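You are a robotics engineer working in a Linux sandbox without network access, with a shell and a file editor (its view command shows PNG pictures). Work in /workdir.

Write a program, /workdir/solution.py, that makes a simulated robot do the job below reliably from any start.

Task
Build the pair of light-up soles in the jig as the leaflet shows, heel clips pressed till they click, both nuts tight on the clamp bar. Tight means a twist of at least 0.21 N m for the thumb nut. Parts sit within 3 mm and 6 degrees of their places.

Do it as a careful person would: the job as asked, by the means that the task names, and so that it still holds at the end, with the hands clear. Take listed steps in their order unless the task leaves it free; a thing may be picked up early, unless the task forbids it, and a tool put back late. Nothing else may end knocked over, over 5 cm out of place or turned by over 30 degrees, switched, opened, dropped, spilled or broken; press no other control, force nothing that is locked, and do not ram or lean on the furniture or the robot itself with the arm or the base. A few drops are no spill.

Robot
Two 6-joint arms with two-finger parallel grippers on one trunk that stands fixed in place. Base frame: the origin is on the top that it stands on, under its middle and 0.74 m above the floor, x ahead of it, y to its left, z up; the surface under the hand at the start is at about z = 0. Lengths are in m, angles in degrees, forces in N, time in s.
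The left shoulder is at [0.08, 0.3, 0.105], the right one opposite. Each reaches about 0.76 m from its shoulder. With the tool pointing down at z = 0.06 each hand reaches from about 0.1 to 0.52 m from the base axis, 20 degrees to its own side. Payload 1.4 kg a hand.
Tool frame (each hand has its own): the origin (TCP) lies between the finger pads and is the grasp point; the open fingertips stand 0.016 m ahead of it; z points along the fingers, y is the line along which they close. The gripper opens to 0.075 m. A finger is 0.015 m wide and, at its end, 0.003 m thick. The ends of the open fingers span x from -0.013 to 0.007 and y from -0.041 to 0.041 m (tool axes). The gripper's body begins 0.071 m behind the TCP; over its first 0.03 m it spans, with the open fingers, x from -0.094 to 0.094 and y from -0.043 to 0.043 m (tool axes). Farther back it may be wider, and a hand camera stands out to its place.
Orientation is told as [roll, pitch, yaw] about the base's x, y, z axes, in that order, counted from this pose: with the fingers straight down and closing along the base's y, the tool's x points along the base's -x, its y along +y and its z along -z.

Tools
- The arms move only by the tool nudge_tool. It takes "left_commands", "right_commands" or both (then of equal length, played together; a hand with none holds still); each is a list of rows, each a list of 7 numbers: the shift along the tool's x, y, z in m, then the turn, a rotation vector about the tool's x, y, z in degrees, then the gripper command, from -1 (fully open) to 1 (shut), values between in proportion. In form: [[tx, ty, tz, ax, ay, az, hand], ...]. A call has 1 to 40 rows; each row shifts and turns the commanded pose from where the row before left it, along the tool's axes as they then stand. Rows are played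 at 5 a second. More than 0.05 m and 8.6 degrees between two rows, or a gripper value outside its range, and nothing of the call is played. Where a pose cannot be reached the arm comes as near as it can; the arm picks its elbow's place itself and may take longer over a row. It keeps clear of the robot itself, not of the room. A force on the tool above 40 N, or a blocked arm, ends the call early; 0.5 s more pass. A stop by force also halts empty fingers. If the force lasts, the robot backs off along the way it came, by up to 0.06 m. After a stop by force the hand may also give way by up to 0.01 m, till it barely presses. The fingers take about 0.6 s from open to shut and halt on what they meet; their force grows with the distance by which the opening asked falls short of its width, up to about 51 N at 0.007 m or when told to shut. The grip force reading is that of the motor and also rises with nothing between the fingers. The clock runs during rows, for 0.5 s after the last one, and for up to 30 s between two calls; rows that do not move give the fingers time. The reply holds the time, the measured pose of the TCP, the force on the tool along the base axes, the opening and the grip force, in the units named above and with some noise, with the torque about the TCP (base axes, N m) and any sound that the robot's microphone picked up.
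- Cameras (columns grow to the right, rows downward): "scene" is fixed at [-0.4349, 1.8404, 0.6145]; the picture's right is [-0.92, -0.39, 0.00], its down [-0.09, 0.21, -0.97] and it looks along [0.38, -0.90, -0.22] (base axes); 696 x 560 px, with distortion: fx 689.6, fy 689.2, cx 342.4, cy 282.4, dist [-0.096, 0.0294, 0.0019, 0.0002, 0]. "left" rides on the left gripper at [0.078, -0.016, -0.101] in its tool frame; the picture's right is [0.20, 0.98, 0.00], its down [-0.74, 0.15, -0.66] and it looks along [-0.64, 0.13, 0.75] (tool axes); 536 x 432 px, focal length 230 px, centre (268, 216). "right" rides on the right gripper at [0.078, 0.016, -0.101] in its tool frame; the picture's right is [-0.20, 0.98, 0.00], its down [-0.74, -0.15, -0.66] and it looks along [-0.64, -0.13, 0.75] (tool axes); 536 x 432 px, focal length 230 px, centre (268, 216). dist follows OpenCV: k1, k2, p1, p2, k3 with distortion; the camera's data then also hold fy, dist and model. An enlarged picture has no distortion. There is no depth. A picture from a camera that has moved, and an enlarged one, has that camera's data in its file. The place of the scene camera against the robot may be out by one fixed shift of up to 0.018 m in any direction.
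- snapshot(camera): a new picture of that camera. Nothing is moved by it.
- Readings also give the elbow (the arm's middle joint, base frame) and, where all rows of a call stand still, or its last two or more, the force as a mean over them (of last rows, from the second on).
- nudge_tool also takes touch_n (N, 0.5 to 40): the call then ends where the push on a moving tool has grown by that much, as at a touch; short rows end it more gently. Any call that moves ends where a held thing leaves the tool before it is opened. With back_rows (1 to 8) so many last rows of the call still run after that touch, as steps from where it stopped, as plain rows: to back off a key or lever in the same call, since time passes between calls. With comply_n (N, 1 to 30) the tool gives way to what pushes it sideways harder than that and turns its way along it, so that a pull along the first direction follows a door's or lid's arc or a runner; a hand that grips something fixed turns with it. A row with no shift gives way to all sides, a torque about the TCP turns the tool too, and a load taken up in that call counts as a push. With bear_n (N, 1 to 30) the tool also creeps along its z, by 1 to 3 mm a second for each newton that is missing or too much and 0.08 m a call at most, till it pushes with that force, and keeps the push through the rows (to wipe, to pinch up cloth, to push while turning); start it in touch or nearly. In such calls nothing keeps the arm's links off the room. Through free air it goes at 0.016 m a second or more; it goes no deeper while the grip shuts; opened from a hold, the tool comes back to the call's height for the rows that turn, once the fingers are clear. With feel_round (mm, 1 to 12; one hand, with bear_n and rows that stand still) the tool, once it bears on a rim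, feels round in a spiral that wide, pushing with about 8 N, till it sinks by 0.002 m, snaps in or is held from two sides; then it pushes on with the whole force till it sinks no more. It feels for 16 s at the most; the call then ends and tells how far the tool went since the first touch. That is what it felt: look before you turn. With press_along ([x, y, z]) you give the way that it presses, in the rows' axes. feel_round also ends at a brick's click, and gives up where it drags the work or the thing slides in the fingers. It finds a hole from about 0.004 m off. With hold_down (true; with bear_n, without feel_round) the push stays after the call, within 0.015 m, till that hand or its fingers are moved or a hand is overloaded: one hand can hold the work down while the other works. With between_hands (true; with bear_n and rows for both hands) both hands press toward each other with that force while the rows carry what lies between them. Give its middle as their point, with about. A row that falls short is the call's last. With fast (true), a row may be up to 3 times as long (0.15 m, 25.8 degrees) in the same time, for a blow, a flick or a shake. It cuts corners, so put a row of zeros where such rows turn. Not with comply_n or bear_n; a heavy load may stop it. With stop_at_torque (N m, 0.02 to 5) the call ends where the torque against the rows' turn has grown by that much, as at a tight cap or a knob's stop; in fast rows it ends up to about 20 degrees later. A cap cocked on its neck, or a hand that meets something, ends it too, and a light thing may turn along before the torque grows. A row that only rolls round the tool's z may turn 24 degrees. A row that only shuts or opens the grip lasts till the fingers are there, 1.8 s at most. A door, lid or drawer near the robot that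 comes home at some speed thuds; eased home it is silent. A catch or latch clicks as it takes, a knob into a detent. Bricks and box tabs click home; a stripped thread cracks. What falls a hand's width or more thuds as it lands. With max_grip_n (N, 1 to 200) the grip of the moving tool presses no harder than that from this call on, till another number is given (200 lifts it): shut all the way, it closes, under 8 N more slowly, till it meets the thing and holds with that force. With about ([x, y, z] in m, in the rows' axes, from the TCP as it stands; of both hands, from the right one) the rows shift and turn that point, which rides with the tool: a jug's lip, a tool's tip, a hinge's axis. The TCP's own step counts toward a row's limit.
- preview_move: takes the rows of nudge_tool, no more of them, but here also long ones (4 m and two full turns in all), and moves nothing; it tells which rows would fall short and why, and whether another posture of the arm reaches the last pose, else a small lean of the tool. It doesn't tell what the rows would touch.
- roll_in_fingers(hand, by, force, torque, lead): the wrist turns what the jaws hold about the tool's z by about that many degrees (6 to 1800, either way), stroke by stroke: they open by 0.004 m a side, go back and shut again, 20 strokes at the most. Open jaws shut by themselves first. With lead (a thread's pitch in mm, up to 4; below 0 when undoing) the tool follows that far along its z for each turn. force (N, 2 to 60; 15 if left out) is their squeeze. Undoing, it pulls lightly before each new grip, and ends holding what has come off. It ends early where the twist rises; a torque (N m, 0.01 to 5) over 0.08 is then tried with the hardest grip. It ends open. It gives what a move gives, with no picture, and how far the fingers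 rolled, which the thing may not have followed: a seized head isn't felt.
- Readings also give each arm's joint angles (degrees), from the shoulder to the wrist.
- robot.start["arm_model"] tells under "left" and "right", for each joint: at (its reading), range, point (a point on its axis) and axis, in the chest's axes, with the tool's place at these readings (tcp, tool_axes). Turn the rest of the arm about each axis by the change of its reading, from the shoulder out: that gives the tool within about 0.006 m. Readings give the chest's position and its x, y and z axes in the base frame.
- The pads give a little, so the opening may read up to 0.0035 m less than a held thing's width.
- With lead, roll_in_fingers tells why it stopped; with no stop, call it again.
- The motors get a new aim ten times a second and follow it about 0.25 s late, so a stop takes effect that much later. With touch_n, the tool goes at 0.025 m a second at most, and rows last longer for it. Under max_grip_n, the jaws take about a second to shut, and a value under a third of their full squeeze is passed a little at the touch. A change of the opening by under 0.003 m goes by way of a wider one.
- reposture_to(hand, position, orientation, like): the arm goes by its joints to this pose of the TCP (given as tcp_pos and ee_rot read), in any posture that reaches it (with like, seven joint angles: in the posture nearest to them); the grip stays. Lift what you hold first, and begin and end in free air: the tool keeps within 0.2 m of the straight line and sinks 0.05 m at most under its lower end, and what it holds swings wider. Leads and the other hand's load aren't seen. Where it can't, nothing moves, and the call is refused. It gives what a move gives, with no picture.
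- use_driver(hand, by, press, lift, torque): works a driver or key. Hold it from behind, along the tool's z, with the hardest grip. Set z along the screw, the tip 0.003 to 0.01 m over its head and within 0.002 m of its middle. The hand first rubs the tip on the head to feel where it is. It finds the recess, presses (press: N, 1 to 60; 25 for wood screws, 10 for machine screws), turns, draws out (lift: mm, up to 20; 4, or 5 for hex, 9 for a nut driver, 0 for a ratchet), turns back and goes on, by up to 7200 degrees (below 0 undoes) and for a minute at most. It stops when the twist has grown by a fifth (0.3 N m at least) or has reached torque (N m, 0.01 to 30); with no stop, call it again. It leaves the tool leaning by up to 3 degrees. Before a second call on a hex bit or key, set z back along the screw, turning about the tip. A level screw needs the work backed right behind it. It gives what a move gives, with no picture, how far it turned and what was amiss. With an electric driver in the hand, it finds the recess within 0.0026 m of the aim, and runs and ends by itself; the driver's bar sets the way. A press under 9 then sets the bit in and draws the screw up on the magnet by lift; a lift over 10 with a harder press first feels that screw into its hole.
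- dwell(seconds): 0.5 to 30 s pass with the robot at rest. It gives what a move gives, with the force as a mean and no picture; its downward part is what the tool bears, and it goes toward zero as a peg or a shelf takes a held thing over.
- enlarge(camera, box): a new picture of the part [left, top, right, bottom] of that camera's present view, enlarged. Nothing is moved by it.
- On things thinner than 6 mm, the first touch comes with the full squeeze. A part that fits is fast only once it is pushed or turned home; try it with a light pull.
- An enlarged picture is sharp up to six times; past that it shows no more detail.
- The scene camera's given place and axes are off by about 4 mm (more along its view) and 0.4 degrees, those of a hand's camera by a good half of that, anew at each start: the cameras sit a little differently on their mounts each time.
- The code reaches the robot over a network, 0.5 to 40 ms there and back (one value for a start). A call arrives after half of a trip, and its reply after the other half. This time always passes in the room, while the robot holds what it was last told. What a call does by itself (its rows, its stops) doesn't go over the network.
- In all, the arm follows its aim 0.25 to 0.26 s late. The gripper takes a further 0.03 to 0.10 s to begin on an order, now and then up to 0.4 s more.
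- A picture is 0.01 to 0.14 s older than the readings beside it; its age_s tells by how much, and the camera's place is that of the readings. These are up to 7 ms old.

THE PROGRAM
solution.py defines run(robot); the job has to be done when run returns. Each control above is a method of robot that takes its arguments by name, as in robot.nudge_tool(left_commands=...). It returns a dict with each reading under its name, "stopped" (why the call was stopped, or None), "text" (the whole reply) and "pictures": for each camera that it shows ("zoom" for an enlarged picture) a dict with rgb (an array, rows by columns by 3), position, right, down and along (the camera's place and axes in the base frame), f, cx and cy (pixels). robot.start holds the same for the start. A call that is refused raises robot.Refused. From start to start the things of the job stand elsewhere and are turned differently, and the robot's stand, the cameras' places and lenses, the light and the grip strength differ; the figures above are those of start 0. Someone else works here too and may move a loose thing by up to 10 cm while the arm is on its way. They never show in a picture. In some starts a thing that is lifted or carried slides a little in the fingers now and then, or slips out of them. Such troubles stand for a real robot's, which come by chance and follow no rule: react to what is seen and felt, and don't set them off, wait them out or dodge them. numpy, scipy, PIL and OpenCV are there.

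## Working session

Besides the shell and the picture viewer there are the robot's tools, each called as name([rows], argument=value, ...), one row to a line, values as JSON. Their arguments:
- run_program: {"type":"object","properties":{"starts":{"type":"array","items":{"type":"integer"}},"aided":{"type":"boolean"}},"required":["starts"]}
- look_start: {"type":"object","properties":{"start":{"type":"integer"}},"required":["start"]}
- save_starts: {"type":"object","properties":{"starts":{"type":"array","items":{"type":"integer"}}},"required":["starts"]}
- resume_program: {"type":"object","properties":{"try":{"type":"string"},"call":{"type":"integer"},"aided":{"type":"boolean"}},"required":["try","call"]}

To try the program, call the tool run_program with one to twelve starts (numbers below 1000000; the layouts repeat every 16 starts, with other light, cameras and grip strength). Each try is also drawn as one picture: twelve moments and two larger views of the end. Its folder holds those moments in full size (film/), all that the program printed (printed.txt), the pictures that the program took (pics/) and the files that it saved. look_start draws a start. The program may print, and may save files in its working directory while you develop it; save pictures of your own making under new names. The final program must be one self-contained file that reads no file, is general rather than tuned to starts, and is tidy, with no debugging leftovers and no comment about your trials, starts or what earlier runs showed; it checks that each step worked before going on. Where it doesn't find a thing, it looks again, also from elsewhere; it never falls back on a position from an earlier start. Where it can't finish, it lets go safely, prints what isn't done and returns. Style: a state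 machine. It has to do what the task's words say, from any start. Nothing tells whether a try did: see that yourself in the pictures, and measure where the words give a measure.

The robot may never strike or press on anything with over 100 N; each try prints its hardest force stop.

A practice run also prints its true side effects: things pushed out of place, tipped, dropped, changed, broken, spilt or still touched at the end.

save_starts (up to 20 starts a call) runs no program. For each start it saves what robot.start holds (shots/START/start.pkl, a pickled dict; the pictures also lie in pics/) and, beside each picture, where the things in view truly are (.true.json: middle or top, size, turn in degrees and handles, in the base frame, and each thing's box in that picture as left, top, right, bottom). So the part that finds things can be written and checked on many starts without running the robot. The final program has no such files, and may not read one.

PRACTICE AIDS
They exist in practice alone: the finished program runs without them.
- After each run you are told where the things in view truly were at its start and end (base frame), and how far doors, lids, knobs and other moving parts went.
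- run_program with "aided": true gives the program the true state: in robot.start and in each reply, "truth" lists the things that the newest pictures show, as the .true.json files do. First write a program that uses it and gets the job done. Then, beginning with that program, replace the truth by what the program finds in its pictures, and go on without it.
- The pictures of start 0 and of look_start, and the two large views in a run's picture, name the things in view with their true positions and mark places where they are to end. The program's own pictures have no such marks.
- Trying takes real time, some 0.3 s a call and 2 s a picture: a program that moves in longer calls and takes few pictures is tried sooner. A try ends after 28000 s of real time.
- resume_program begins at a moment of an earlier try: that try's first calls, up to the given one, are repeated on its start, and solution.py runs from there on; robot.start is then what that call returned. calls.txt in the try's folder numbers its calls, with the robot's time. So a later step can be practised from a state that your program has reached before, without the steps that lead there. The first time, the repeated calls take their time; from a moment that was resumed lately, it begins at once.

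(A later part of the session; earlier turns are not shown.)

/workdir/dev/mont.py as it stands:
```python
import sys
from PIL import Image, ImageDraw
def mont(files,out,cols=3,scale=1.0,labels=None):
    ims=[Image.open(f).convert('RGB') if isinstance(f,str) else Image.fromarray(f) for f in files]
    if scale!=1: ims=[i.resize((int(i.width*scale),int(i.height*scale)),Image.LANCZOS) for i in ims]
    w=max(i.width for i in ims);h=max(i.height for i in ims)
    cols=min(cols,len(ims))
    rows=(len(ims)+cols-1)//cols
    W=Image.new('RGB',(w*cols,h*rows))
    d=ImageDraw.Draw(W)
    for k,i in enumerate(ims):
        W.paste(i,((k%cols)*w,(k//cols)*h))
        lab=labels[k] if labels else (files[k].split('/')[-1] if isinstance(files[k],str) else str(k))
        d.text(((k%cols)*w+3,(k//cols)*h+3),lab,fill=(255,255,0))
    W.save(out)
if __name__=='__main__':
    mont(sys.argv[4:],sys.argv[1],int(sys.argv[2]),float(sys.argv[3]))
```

```bash
cd /workdir; cat > dev/kin.py <<'E'
import numpy as np, pickle
from scipy.spatial.transform import Rotation as Rot
R0=np.diag([-1.,1,-1])
def rv(v): return Rot.from_rotvec(v).as_matrix()
def logR(R): return Rot.from_matrix(R).as_rotvec()
def T_(R,p):
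    T=np.eye(4);T[:3,:3]=R;T[:3,3]=p;return T
def inv(T): return T_(T[:3,:3].T,-T[:3,:3].T@T[:3,3])
def rpy2R(a): return Rot.from_euler('xyz',a,degrees=True).as_matrix()@R0
def R2rpy(R): return Rot.from_matrix(R@R0).as_euler('xyz',degrees=True)
def ortho(M):
    u,s,v=np.linalg.svd(M);return u@v
def pose_of(r,h): return T_(rpy2R(r[h+'_ee_rot']),r[h+'_tcp_pos'])
def cam_pose(p): return T_(ortho(np.array([p['right'],p['down'],p['along']],float).T),p['position'])
IDX=[0,1,3,4,5,6]
class Arm:
    def __init__(s,start,h):
        m=start['arm_model'][h];c=np.array(start['chest position'])
        s.q0=np.radians(np.array(m['at'])[IDX]);s.lim=np.radians(np.array(m['range'])[IDX])
        s.pt=np.array(m['point'])[IDX]+c;s.ax=np.array(m['axis'])[IDX];s.ax/=np.linalg.norm(s.ax,axis=1)[:,None]
        s.T0=T_(ortho(np.array(m['tool_axes']).T),np.array(m['tcp'])+c)
        s.cam=inv(s.T0)@cam_pose(start['pictures'][h])
        s.h=h
    def fk(s,q,full=False):
        T=np.eye(4);P=[];A=[]
        for i in range(6):
            P.append(T[:3,:3]@s.pt[i]+T[:3,3]);A.append(T[:3,:3]@s.ax[i])
            R=rv(s.ax[i]*(q[i]-s.q0[i]));T=T@T_(R,s.pt[i]-R@s.pt[i])
        T=T@s.T0
        return (T,np.array(P),np.array(A)) if full else T
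    def ik(s,T,q=None):
        if q is None:
            q=s.q0.copy();az=np.arctan2(T[1,3]-s.pt[0,1],T[0,3]-s.pt[0,0]);q[0]=az*s.ax[0,2]
            yaw=np.arctan2(-T[1,0],-T[0,0]);q[5]=((yaw-az+np.pi)%(2*np.pi)-np.pi)*s.ax[5,2]
        q=q.copy()
        for it in range(40):
            F,P,A=s.fk(q,True)
            e=np.r_[T[:3,3]-F[:3,3],0.2*logR(T[:3,:3]@F[:3,:3].T)]
            if np.linalg.norm(e)<1e-5: break
            J=np.vstack([np.cross(A,F[:3,3]-P).T,0.2*A.T])
            d=np.linalg.solve(J.T@J+1e-5*np.eye(6),J.T@e)
            q+=d*min(1,0.4/np.abs(d).max())
        ok=np.linalg.norm(e)<1e-4
        return q,(np.degrees(np.minimum(q-s.lim[:,0],s.lim[:,1]-q).min()) if ok else -99)
if __name__=='__main__':
    np.set_printoptions(precision=4,suppress=True)
    for st in (0,4,10):
        S=pickle.load(open(f'/workdir/shots/{st}/start.pkl','rb'))
        for h in('left','right'):
            a=Arm(S,h);print(a.cam[:3].ravel(),S[h+'_tcp_pos'],S['pictures'][h]['f'])
            q=np.radians([0,0,90,90,90,0]);T,P,A=a.fk(q,True)
        print(T,P,A)
E
python3 dev/kin.py; python3 - <<'E'
import pickle
for s in range(16):
    S=pickle.load(open(f'/workdir/shots/{s}/start.pkl','rb'))
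    print(s,S['left_tcp_pos'],S['left_ee_rot'],S['right_tcp_pos'],S['right_ee_rot'],[ (S['pictures'][h]['f'],S['pictures'][h]['cx'],S['pictures'][h].get('dist')) for h in('left','right')],S['chest position'])
E
```

```text
[ 0.2032 -0.7386 -0.6428  0.0787  0.9791  0.153   0.1338 -0.0168 -0.0005
 -0.6566  0.7542 -0.1002] [0.3982, 0.2973, 0.123] 230.0
[-0.2025 -0.7389 -0.6426  0.0791  0.9793 -0.1528 -0.1329  0.0157 -0.
 -0.6562  0.7545 -0.0999] [0.3993, -0.2969, 0.1271] 230.0
[[-1.      0.0001  0.      0.2809]
 [ 0.0001  1.     -0.0001 -0.2999]
 [-0.     -0.0001 -1.      0.1888]
 [ 0.      0.      0.      1.    ]] [[ 0.0599 -0.2999  0.0642]
 [ 0.0799 -0.2998  0.1051]
 [ 0.0799 -0.2999  0.3691]
 [ 0.3248 -0.2999  0.4291]
 [ 0.3644 -0.2999  0.3551]
 [ 0.3248 -0.3     0.3199]] [[ 0.      0.      1.    ]
 [ 0.      1.      0.    ]
 [ 0.      1.     -0.    ]
 [ 0.      1.     -0.    ]
 [-1.      0.      0.    ]
 [-0.     -0.0001 -1.    ]]
[ 0.2031 -0.7377 -0.6439  0.0771  0.9792  0.1538  0.1326 -0.0168  0.0012
 -0.6574  0.7536 -0.1002] [0.3952, 0.297, 0.1157] 230.0
[-0.2023 -0.7378 -0.644   0.0772  0.9793 -0.1522 -0.1333  0.015   0.0004
 -0.6577  0.7533 -0.0998] [0.3963, -0.2968, 0.1222] 230.0
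[[-1.     -0.0001  0.0001  0.2809]
 [-0.0001  1.      0.     -0.3   ]
 [-0.0001  0.     -1.      0.1889]
 [ 0.      0.      0.      1.    ]] [[ 0.0599 -0.3     0.0642]
 [ 0.0799 -0.2999  0.1051]
 [ 0.0799 -0.3     0.3691]
 [ 0.3249 -0.2999  0.4292]
 [ 0.3643 -0.3     0.3552]
 [ 0.3249 -0.3     0.3198]] [[ 0.      0.      1.    ]
 [-0.      1.      0.    ]
 [-0.      1.      0.    ]
 [-0.      1.     -0.    ]
 [-1.     -0.     -0.0001]
 [ 0.0001  0.     -1.    ]]
[ 0.2044 -0.7392 -0.6417  0.0784  0.9789  0.1548  0.1335 -0.015   0.0006
 -0.6555  0.7552 -0.0999] [0.398, 0.2968, 0.1135] 230.0
[-0.2013 -0.7398 -0.642   0.0779  0.9795 -0.1513 -0.1327  0.0179  0.001
 -0.6556  0.7551 -0.0997] [0.1874, -0.6276, 0.1198] 230.0
[[-1.      0.      0.      0.2812]
 [ 0.      1.     -0.0001 -0.3002]
 [-0.     -0.0001 -1.      0.1888]
 [ 0.      0.      0.      1.    ]] [[ 0.0602 -0.3002  0.0641]
 [ 0.0802 -0.3002  0.105 ]
 [ 0.0802 -0.3002  0.369 ]
 [ 0.3252 -0.3002  0.429 ]
 [ 0.3647 -0.3002  0.355 ]
 [ 0.3252 -0.3003  0.3198]] [[ 0.      0.      1.    ]
 [ 0.      1.      0.    ]
 [ 0.      1.      0.    ]
 [ 0.      1.      0.    ]
 [-1.     -0.     -0.    ]
 [ 0.     -0.0001 -1.    ]]
0 [0.3982, 0.2973, 0.123] [-0.2, 1.0, 0.1] [0.3993, -0.2969, 0.1271] [0.1, 1.0, -0.1] [(230.0, 268.0, None), (230.0, 268.0, None)] [-0.0001, 0.0001, 0.1051]
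1 [0.2058, 0.6208, 0.113] [0.7, 0.4, 0.2] [0.3978, -0.2968, 0.1199] [0.2, 1.7, 0.0] [(230.0, 268.0, None), (230.0, 268.0, None)] [0.0, 0.0, 0.105]
2 [0.3957, 0.2969, 0.1141] [-0.3, 1.8, -0.1] [0.398, -0.297, 0.1211] [0.2, 1.6, 0.0] [(230.0, 268.0, None), (230.0, 268.0, None)] [0.0, -0.0001, 0.1048]
3 [0.3981, 0.2967, 0.1119] [-0.3, 1.0, -0.2] [0.3981, -0.2971, 0.1193] [0.2, 1.6, 0.0] [(230.0, 268.0, None), (230.0, 268.0, None)] [0.0002, -0.0001, 0.105]
4 [0.3952, 0.297, 0.1157] [-0.3, 1.8, 0.0] [0.3963, -0.2968, 0.1222] [0.2, 1.9, 0.0] [(230.0, 268.0, None), (230.0, 268.0, None)] [-0.0001, -0.0, 0.1051]
5 [0.1872, 0.6276, 0.1162] [0.6, 0.1, 0.3] [0.3976, -0.2971, 0.1231] [0.1, 1.3, -0.1] [(230.0, 268.0, None), (230.0, 268.0, None)] [0.0002, 0.0, 0.1052]
6 [0.3982, 0.2969, 0.1178] [-0.2, 1.0, 0.0] [0.397, -0.2967, 0.1215] [0.2, 1.7, 0.1] [(230.0, 268.0, None), (230.0, 268.0, None)] [0.0, 0.0, 0.1051]
7 [0.3973, 0.2974, 0.1136] [-0.1, 1.2, 0.1] [0.3973, -0.2971, 0.1206] [0.2, 1.8, 0.0] [(230.0, 268.0, None), (230.0, 268.0, None)] [0.0001, -0.0, 0.1049]
8 [0.3979, 0.2969, 0.1141] [-0.2, 1.1, 0.0] [0.3977, -0.297, 0.1213] [0.2, 1.6, -0.1] [(230.0, 268.0, None), (230.0, 268.0, None)] [-0.0001, -0.0, 0.1049]
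9 [0.3977, 0.2967, 0.1077] [-0.2, 1.2, -0.1] [0.3978, -0.297, 0.1209] [0.2, 1.6, 0.0] [(230.0, 268.0, None), (230.0, 268.0, None)] [0.0, -0.0004, 0.105]
10 [0.398, 0.2968, 0.1135] [-0.2, 1.1, -0.1] [0.1874, -0.6276, 0.1198] [-0.7, 0.1, -0.1] [(230.0, 268.0, None), (230.0, 268.0, None)] [0.0002, -0.0002, 0.105]
11 [0.3978, 0.2968, 0.1141] [-0.3, 1.2, -0.1] [0.3976, -0.2968, 0.1207] [0.2, 1.7, 0.0] [(230.0, 268.0, None), (230.0, 268.0, None)] [-0.0001, -0.0, 0.1051]
12 [0.3963, 0.2968, 0.1117] [-0.2, 1.5, -0.1] [0.3979, -0.2971, 0.119] [0.4, 1.7, 0.8] [(230.0, 268.0, None), (230.0, 268.0, None)] [0.0, -0.0001, 0.1049]
13 [0.3967, 0.297, 0.114] [-0.1, 1.4, 0.0] [0.3972, -0.2966, 0.1215] [0.2, 1.7, -0.5] [(230.0, 268.0, None), (230.0, 268.0, None)] [-0.0002, 0.0, 0.1049]
14 [0.3978, 0.2969, 0.1136] [-0.3, 1.1, 0.0] [0.3981, -0.2974, 0.1204] [0.1, 1.7, -0.3] [(230.0, 268.0, None), (230.0, 268.0, None)] [-0.0, 0.0001, 0.105]
15 [0.3978, 0.2969, 0.1252] [-0.3, 1.1, 0.0] [0.3992, -0.2972, 0.1274] [0.1, 1.0, -0.1] [(230.0, 268.0, None), (230.0, 268.0, None)] [-0.0, -0.0, 0.1049]
```

```bash
cd /workdir; cat > dev/explore.py <<'E'
import numpy as np, pickle, sys
sys.path.insert(0,'/workdir/dev')
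from kin import *
def project(Tc,P,f=230,cx=268,cy=216):
    X=(np.atleast_2d(P)-Tc[:3,3])@Tc[:3,:3]
    return np.c_[f*X[:,0]/X[:,2]+cx,f*X[:,1]/X[:,2]+cy],X[:,2]
def plan_view(arm,pts,az,el,dist,rng,zmin=0.075,xmax=0.43,rows=(8,165)):
    c=pts.mean(0);a,e=np.radians([az,el])
    C=c+dist*np.array([np.cos(a)*np.cos(e),np.sin(a)*np.cos(e),np.sin(e)])
    cands=[]
    for k in range(4000):
        rpy=[rng.normal()*22,rng.normal()*22,rng.uniform(-180,180)]
        R=rpy2R(rpy);Ck=C+rng.normal(size=3)*0.03
        T=T_(R,Ck-R@arm.cam[:3,3])
        body=np.array([[0,.041,.016],[0,-.041,.016]]+[[x,y,-.071] for x in(-.043,.043) for y in(-.094,.094)]+[[.1,0,-.1]])@R.T+T[:3,3]
        if body[:,2].min()<zmin or body[:,0].max()>xmax+0.4*(body[:,2].min()-.05): continue
        uv,z=project(T@arm.cam,pts)
        if z.min()<0.03 or uv[:,0].min()<8 or uv[:,0].max()>528 or uv[:,1].min()<rows[0] or uv[:,1].max()>rows[1]: continue
        cands.append((np.linalg.norm(Ck-C)+0.0003*np.hypot(rpy[0],rpy[1]),T))
    cands.sort(key=lambda c:c[0])
    for cost,T in cands[:150]:
        q,m=arm.ik(T)
        if m>4 and np.hypot(T[0,3]-.06,T[1,3]-arm.pt[0,1])>0.13: return T
    return None
class Rec:
    def __init__(s,robot): s.robot=robot;s.log=[];s.last=robot.start;s.n=0
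    def go(s,h,T):
        s.last=s.robot.reposture_to(hand=h,position=T[:3,3].tolist(),orientation=R2rpy(T[:3,:3]).tolist())
        s.last=s.robot.dwell(seconds=0.5)
    def pic(s,h,tag,box=None):
        r=s.robot.snapshot(camera=h) if box is None else s.robot.enlarge(camera=h,box=[int(b) for b in box])
        p=list(r['pictures'].values())[0]
        s.log.append(dict(tag=tag,hand=h,pic=p,read={k:v for k,v in s.last.items() if k not in('pictures','text')},truth=r.get('truth')))
        return p
    def save(s): pickle.dump(dict(start=s.robot.start,log=s.log),open('log.pkl','wb'))
def box_of(Tc,pts,m=22):
    uv,_=project(Tc,pts);lo=uv.min(0)-m;hi=uv.max(0)+m
    w=max(hi[0]-lo[0],(hi[1]-lo[1])*536/432,90);h=w*432/536;c=(lo+hi)/2
    w=min(w,536);h=min(h,432)
    x=np.clip(c[0]-w/2,0,536-w);y=np.clip(c[1]-h/2,0,432-h)
    return [x,y,x+w,y+h]
def corners(t):
    a=np.radians(t['yaw']);R=rv([0,0,a]);s=np.array(t['size'])/2
    return np.array([[x,y,z] for x in(-1,1) for y in(-1,1) for z in(-1,1)])*s@R.T+t['centre']
E
cat > solution.py <<'E'
import sys; sys.path.insert(0,'/workdir/dev')
from explore import *
def run(robot):
    rng=np.random.default_rng(0)
    rec=Rec(robot); arms={h:Arm(robot.start,h) for h in('left','right')}
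    jig=dict(name='jig',centre=[0.255,-0.15,0.01],size=[0.2,0.26,0.02],yaw=0)
    plan=[('right',jig,[(180,65,.27),(180,45,.27),(120,55,.27),(240,55,.27),(90,55,.27),(270,55,.27),(150,75,.27),(210,75,.27),(180,85,.3),(60,60,.28),(300,60,.28)]),
          ('left',jig,[(180,65,.27),(120,55,.27),(90,55,.27),(150,75,.27),(60,60,.28),(100,40,.3)])]
    for h,t,views in plan:
        for az,el,d in views:
            T=plan_view(arms[h],corners(t),az,el,d,rng,zmin=0.09,rows=(5,200))
            if T is None: print('none',h,az,el);continue
            try: rec.go(h,T)
            except robot.Refused as e: print('refused',e);continue
            p=rec.pic(h,'jig')
            print(h,az,el,p['position'],rec.last['stopped'])
            rec.pic(h,'jig',box_of(cam_pose(p),corners(t),25))
        rec.go(h,T_(rpy2R([0,0,0]),[0.3,0.45 if h=='left' else -0.5,0.14]))
    for t in robot.start['truth']:
        h='left' if t['centre'][1]>0 else 'right'
        if h=='left' and t['name'] in('light module','arch shank','gel pad'): continue
        big=max(t['size'])>.1
        for az,el in ([(180,85),(180,55),(90,50),(270,50),(135,40),(30,60)] if big or 'clip' in t['name'] else [(180,85),(180,50),(110,45)]):
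            T=plan_view(arms[h],corners(t),az,el,0.2 if big else .17,rng,zmin=0.08 if abs(t['centre'][1]+.15)<.25 else 0.05,xmax=0.43 if abs(t['centre'][1]+.15)<.33 else 0.55)
            if T is None: print('none',t['name'],az,el);continue
            try: rec.go(h,T)
            except robot.Refused as e: print('refused',e);continue
            p=rec.pic(h,t['name']+' wide')
            rec.pic(h,t['name'],box_of(cam_pose(p),corners(t),22))
            rec.log[-1]['thing']=t
        rec.go(h,T_(rpy2R([0,0,0]),[0.3,0.45 if h=='left' else -0.5,0.14]))
    rec.save()
E
```

```text
(no output)
```

run_program(starts=[4], aided=true)

```text
start 4: the program ran to its end; ended at 210 s after 235 calls; force stops 0; side effects: none; picture: runs/004_start4/film.png
truly, at the start (base frame, m): lilac outsole middle [0.255, -0.354, 0.006], turned -86.0 degrees; white midsole middle [0.245, 0.157, 0.012], turned -93.0 degrees; light module middle [0.449, 0.162, 0.006], turned -165.0 degrees; arch shank middle [0.429, 0.112, 0.006], turned -89.0 degrees; gel pad middle [0.441, 0.044, 0.006], turned 60.0 degrees; pink insole middle [0.213, 0.27, 0.02], turned -84.0 degrees; lilac outsole middle [0.255, 0.054, 0.006], turned -93.0 degrees; white midsole middle [0.262, -0.458, 0.012], turned -84.0 degrees; light module middle [0.491, -0.431, 0.006], turned -22.0 degrees; arch shank middle [0.428, -0.344, 0.006], turned -88.0 degrees; gel pad middle [0.412, -0.659, 0.006], turned 107.0 degrees; pink insole middle [0.278, -0.56, 0.02], turned -86.0 degrees; clamp bar middle [0.45, -0.161, 0.006], turned -87.0 degrees; heel clip middle [0.506, 0.319, 0.01], turned 121.0 degrees; thumb nut middle [0.521, 0.238, 0.008], turned -100.0 degrees; heel clip middle [0.476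, -0.558, 0.01], turned -63.0 degrees
truly, at the end (base frame, m): lilac outsole middle [0.255, -0.354, 0.006], turned -86.0 degrees; white midsole middle [0.245, 0.157, 0.012], turned -93.0 degrees; light module middle [0.449, 0.162, 0.006], turned -165.0 degrees; arch shank middle [0.429, 0.112, 0.006], turned -89.0 degrees; gel pad middle [0.441, 0.044, 0.006], turned 60.0 degrees; pink insole middle [0.213, 0.27, 0.02], turned -84.0 degrees; lilac outsole middle [0.255, 0.054, 0.006], turned -93.0 degrees; white midsole middle [0.262, -0.458, 0.012], turned -84.0 degrees; light module middle [0.491, -0.431, 0.006], turned -22.0 degrees; arch shank middle [0.428, -0.344, 0.006], turned -88.0 degrees; gel pad middle [0.412, -0.659, 0.006], turned 107.0 degrees; pink insole middle [0.278, -0.56, 0.02], turned -86.0 degrees; clamp bar middle [0.45, -0.161, 0.006], turned -87.0 degrees; heel clip middle [0.506, 0.319, 0.01], turned 121.0 degrees; thumb nut middle [0.521, 0.238, 0.008], turned -100.0 degrees; heel clip middle [0.476, -0.558, 0.01], turned -63.0 degrees
none right 180 65
none right 180 45
none right 120 55
none right 240 55
none right 90 55
none right 270 55
none right 150 75
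none right 210 75
none right 180 85
none right 60 60
none right 300 60
none left 180 65
none left 120 55
none left 90 55
none left 150 75
none left 60 60
left 100 40 [0.2329 0.1015 0.2583] None
none lilac outsole 270 50
none lilac outsole 30 60
none white midsole 270 50
refused it found no way there; nothing moved
none pink insole 135 40
none lilac outsole 270 50
none white midsole 270 50
none light module 180 85
none light module 180 50
none light module 110 45
none pink insole 270 50
none clamp bar 180 85
none clamp bar 90 50
none clamp bar 270 50
none clamp bar 30 60
none heel clip 30 60
```

```bash
cd /workdir; cat > dev/showlog.py <<'E'
import pickle,sys
sys.path.insert(0,'/workdir/dev')
from mont import mont
L=pickle.load(open(sys.argv[1]+'/log.pkl','rb'))['log']
tags=sys.argv[4:]
sel=[i for i,e in enumerate(L) if e['tag'] in tags or str(i) in tags]
mont([L[i]['pic']['rgb'] for i in sel],'/workdir/tmp/a.png',int(sys.argv[2]),float(sys.argv[3]),[f"{i} {L[i]['hand']} f={L[i]['pic']['f']:.0f}" for i in sel])
E
python3 dev/showlog.py runs/004_start4 4 0.95 jig 'lilac outsole'
```

```text
(no output)
```

View /workdir/tmp/a.png

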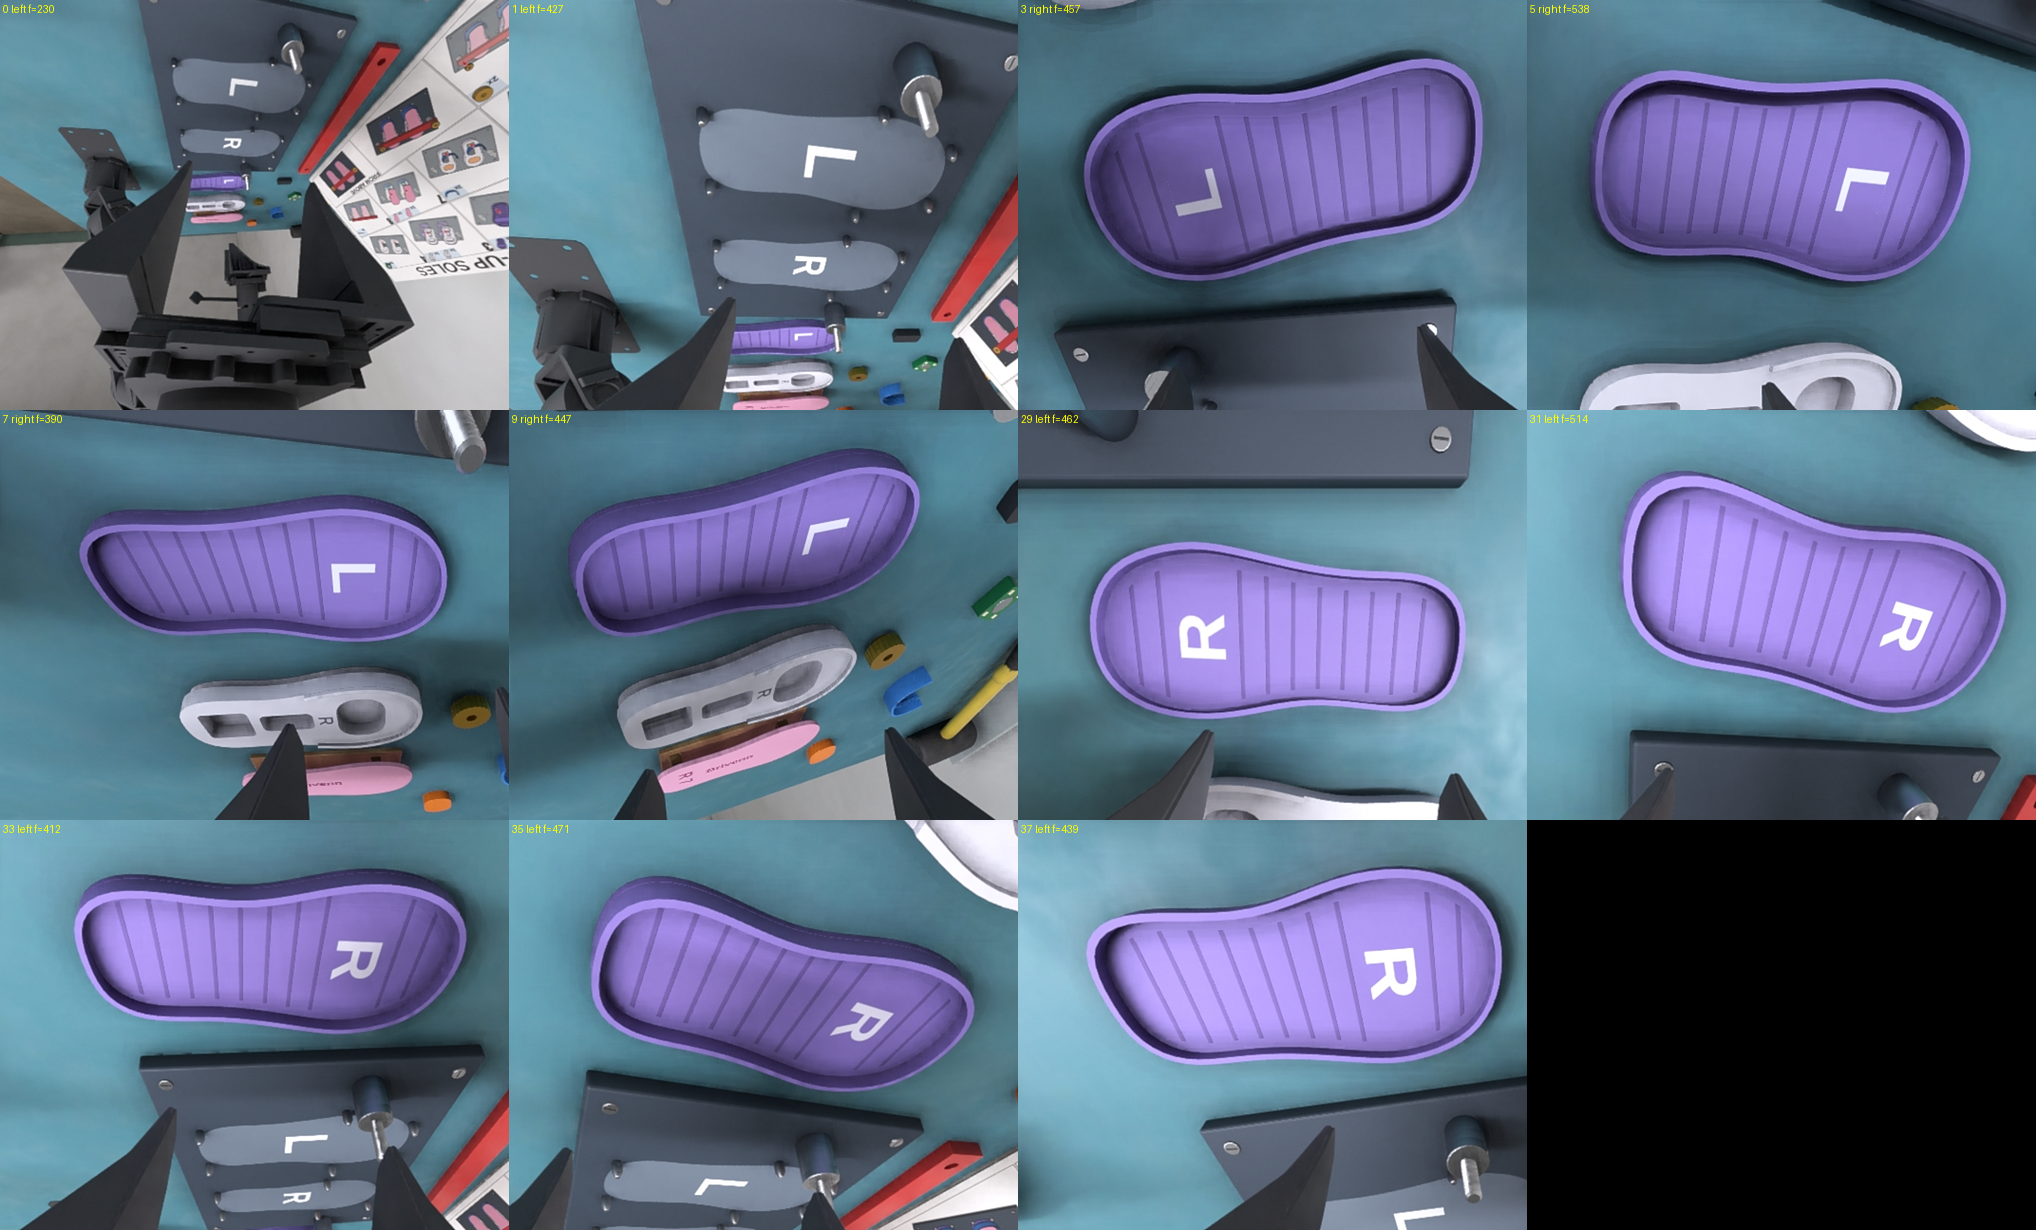

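```bash
cd /workdir; python3 dev/showlog.py runs/004_start4 4 0.95 'white midsole'; cp tmp/a.png tmp/b.png; python3 dev/showlog.py runs/004_start4 5 0.75 'heel clip' 'thumb nut' 'arch shank' 'gel pad' 'clamp bar'
```

```text
(no output)
```

View /workdir/tmp/b.png

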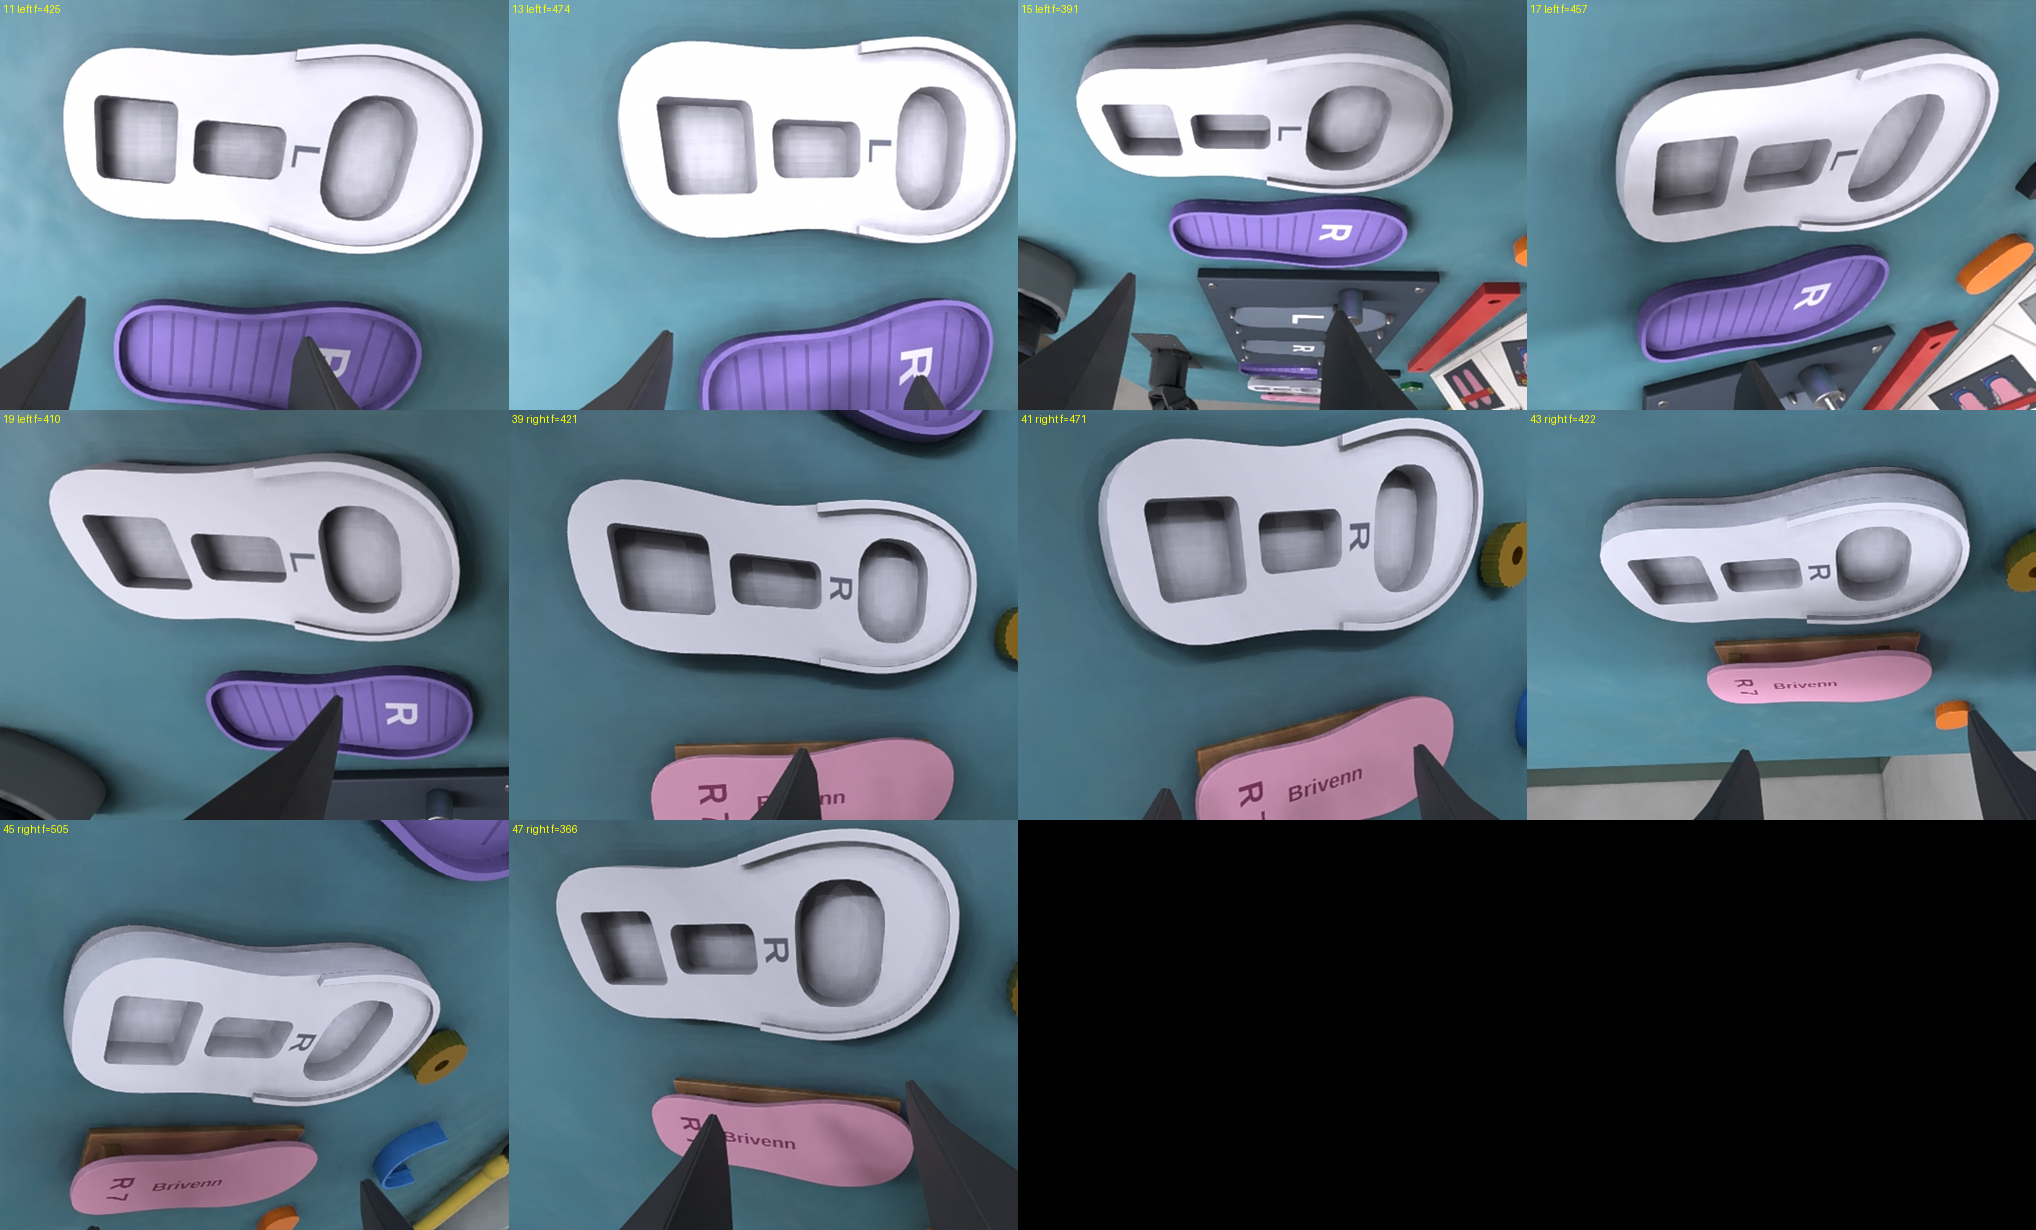

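View /workdir/tmp/a.png

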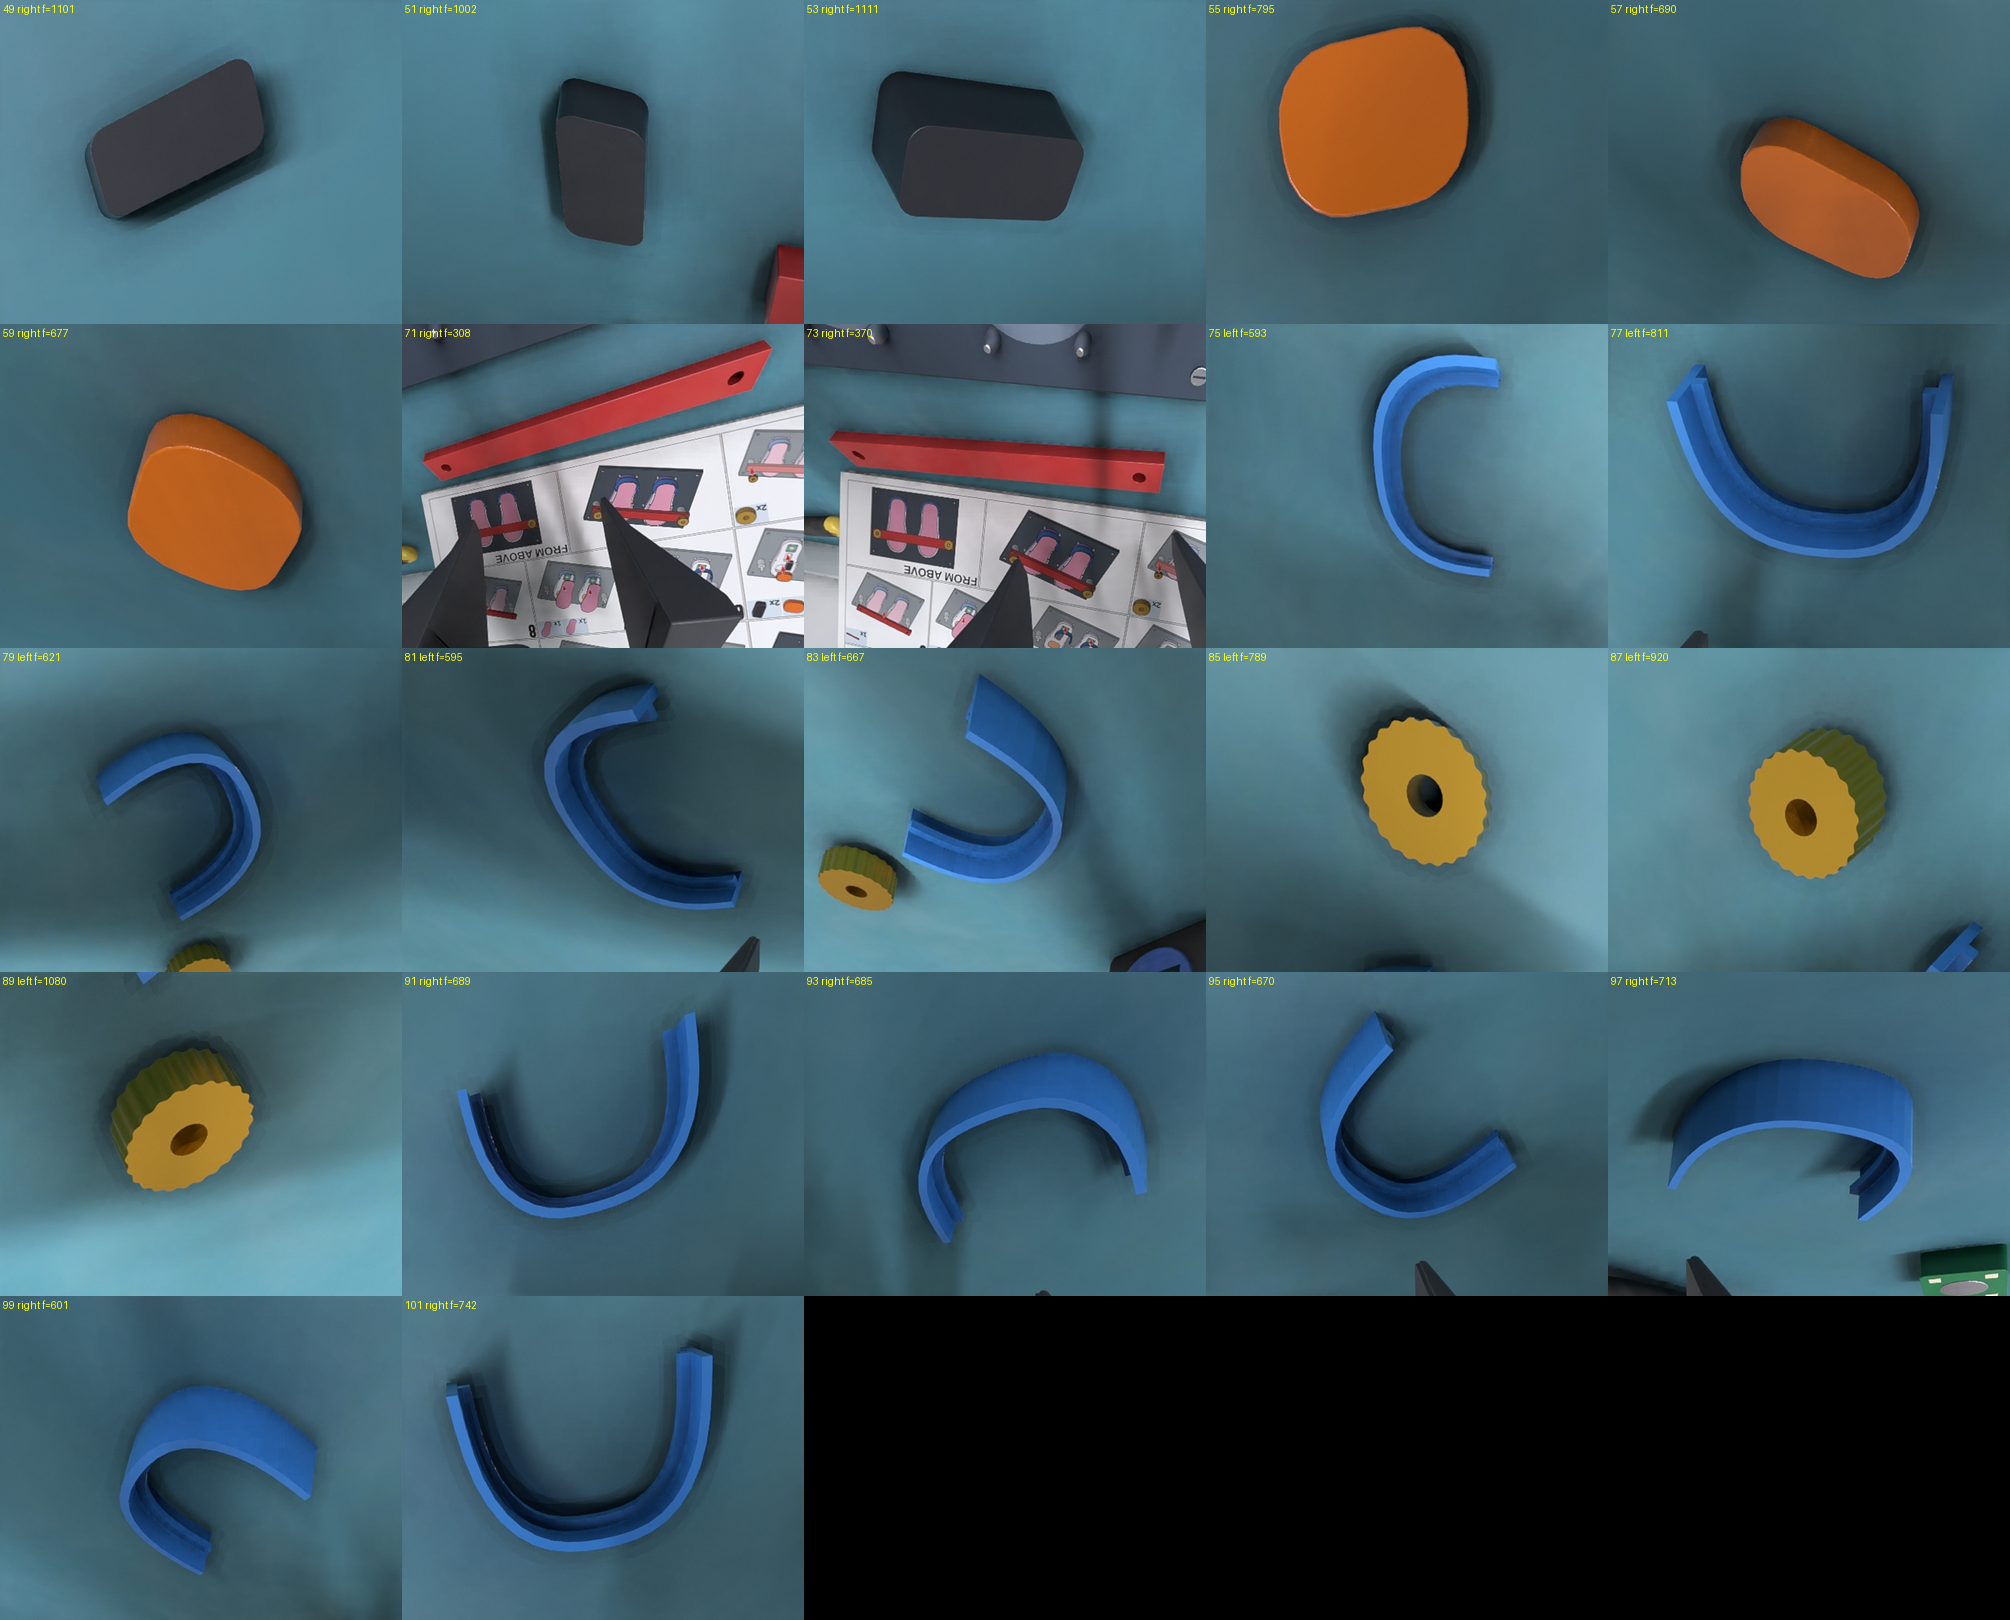

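```bash
cd /workdir; cat >> dev/explore.py <<'E'

class Mover(Rec):
    def __init__(s,robot):
        super().__init__(robot);s.arms={h:Arm(robot.start,h) for h in('left','right')}
        s.cmd={h:pose_of(robot.start,h) for h in s.arms};s.grip={h:-1 for h in s.arms}
    def q(s,h): return np.radians(np.array(s.last[h+'_joint angles'])[IDX])
    def play(s,h,Ts,**kw):
        rows=[];C=s.cmd[h]
        for T in Ts:
            D=inv(C)@T;rows.append([*D[:3,3],*np.degrees(logR(D[:3,:3])),s.grip[h]]);C=T
        s.cmd[h]=C
        for i in range(0,len(rows),40):
            s.last=s.robot.nudge_tool(**{h+'_commands':[[float(v) for v in r] for r in rows[i:i+40]]},**kw)
        if s.last['stopped'] or 'out of reach' in s.last['text']: print('STOP',s.last['stopped'],s.last['text'][-300:])
    def jmove(s,h,T):
        a=s.arms[h];q0,_=a.ik(s.cmd[h],s.q(h));q1,m=a.ik(T)
        for n in range(1,100):
            Ts=[s.cmd[h]]+[a.fk(q0+(q1-q0)*k/n) for k in range(1,n+1)]
            D=[inv(A)@B for A,B in zip(Ts,Ts[1:])]
            if max(np.linalg.norm(d[:3,3]) for d in D)<0.04 and max(np.linalg.norm(logR(d[:3,:3])) for d in D)<np.radians(8): break
        s.play(h,Ts[1:])
    def err(s,h,T):
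        M=pose_of(s.last,h);return np.r_[(M[:3,3]-T[:3,3])*1000,np.degrees(logR(M[:3,:3]@T[:3,:3].T))].round(1)
    def settle(s,h,T):
        M=pose_of(s.last,h);C=s.cmd[h]
        s.play(h,[T_(T[:3,:3]@M[:3,:3].T@C[:3,:3],C[:3,3]+T[:3,3]-M[:3,3])])
    def setgrip(s,h,g):
        s.grip[h]=g;s.play(h,[s.cmd[h]]*2)
E
cat > solution.py <<'E'
import sys; sys.path.insert(0,'/workdir/dev')
from explore import *
def run(robot):
    rng=np.random.default_rng(1)
    m=Mover(robot)
    outs=[t['centre'] for t in robot.start['truth'] if 'outsole' in t['name']]
    J=np.array([outs[0][0],outs[0][1]+0.204,0.01])
    main='left' if J[1]>0 else 'right'
    for h in (('left','right') if main=='right' else ('right','left')):
        a=m.arms[h];sg=1 if h=='left' else -1
        m.jmove(h,T_(rpy2R([0,0,0]),[0.28,0.3*sg,0.15]))
        n=0
        while n<(26 if h==main else 12):
            tl=12 if h==main else 20
            T=T_(rpy2R([rng.normal()*tl,rng.normal()*tl,rng.uniform(-180,180)]),J+[rng.uniform(-.12,.12),rng.uniform(-.2,.2),rng.uniform(.1,.16)])
            uv,z=project(T@a.cam,J)
            if z[0]<0 or abs(uv[0,0]-268)>120 or not 40<uv[0,1]<170 or T[0,3]>0.39 or np.hypot(T[0,3]-.06,T[1,3]-.3*sg)<.16 or T[2,2]>-0.8: continue
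            q,mg=a.ik(T)
            if mg<5: continue
            q0=m.q(h)
            if min(a.fk(q0+(q-q0)*k/10)[2,3] for k in range(11))<0.1: continue
            n+=1
            m.jmove(h,T);e=m.err(h,T);m.settle(h,T);e2=m.err(h,T);m.settle(h,T)
            print(h,np.degrees(q).round(),e,e2,m.err(h,T))
            m.pic(h,'jig')
            if h==main and n%3==0:
                for b in ([0,0,268,216],[268,0,536,216],[134,0,402,216]): m.pic(h,'jigz',b)
        m.jmove(h,T_(rpy2R([0,0,0]),[0.28,0.3*sg,0.15]))
        m.jmove(h,T_(rpy2R([0,0,90*sg]),[0.1,0.58*sg,0.1]))
        for g in (-1,-0.5,0,0.5,1):
            m.setgrip(h,g);m.pic(h,'fing');m.pic(h,'fingz',[134,108,402,324])
        m.setgrip(h,-1)
    for t in robot.start['truth']:
        h='left' if t['centre'][1]>0.1 else 'right'
        if t['name']!='light module': continue
        for az,el in [(180,85),(180,50),(110,45)]:
            T=plan_view(m.arms[h],corners(t),az,el,.17,rng,zmin=0.07,xmax=0.5)
            if T is None: continue
            m.go(h,T);p=m.pic(h,t['name']+' wide');m.pic(h,t['name'],box_of(cam_pose(p),corners(t),22));m.log[-1]['thing']=t
    m.save()
E
```

```text
(no output)
```

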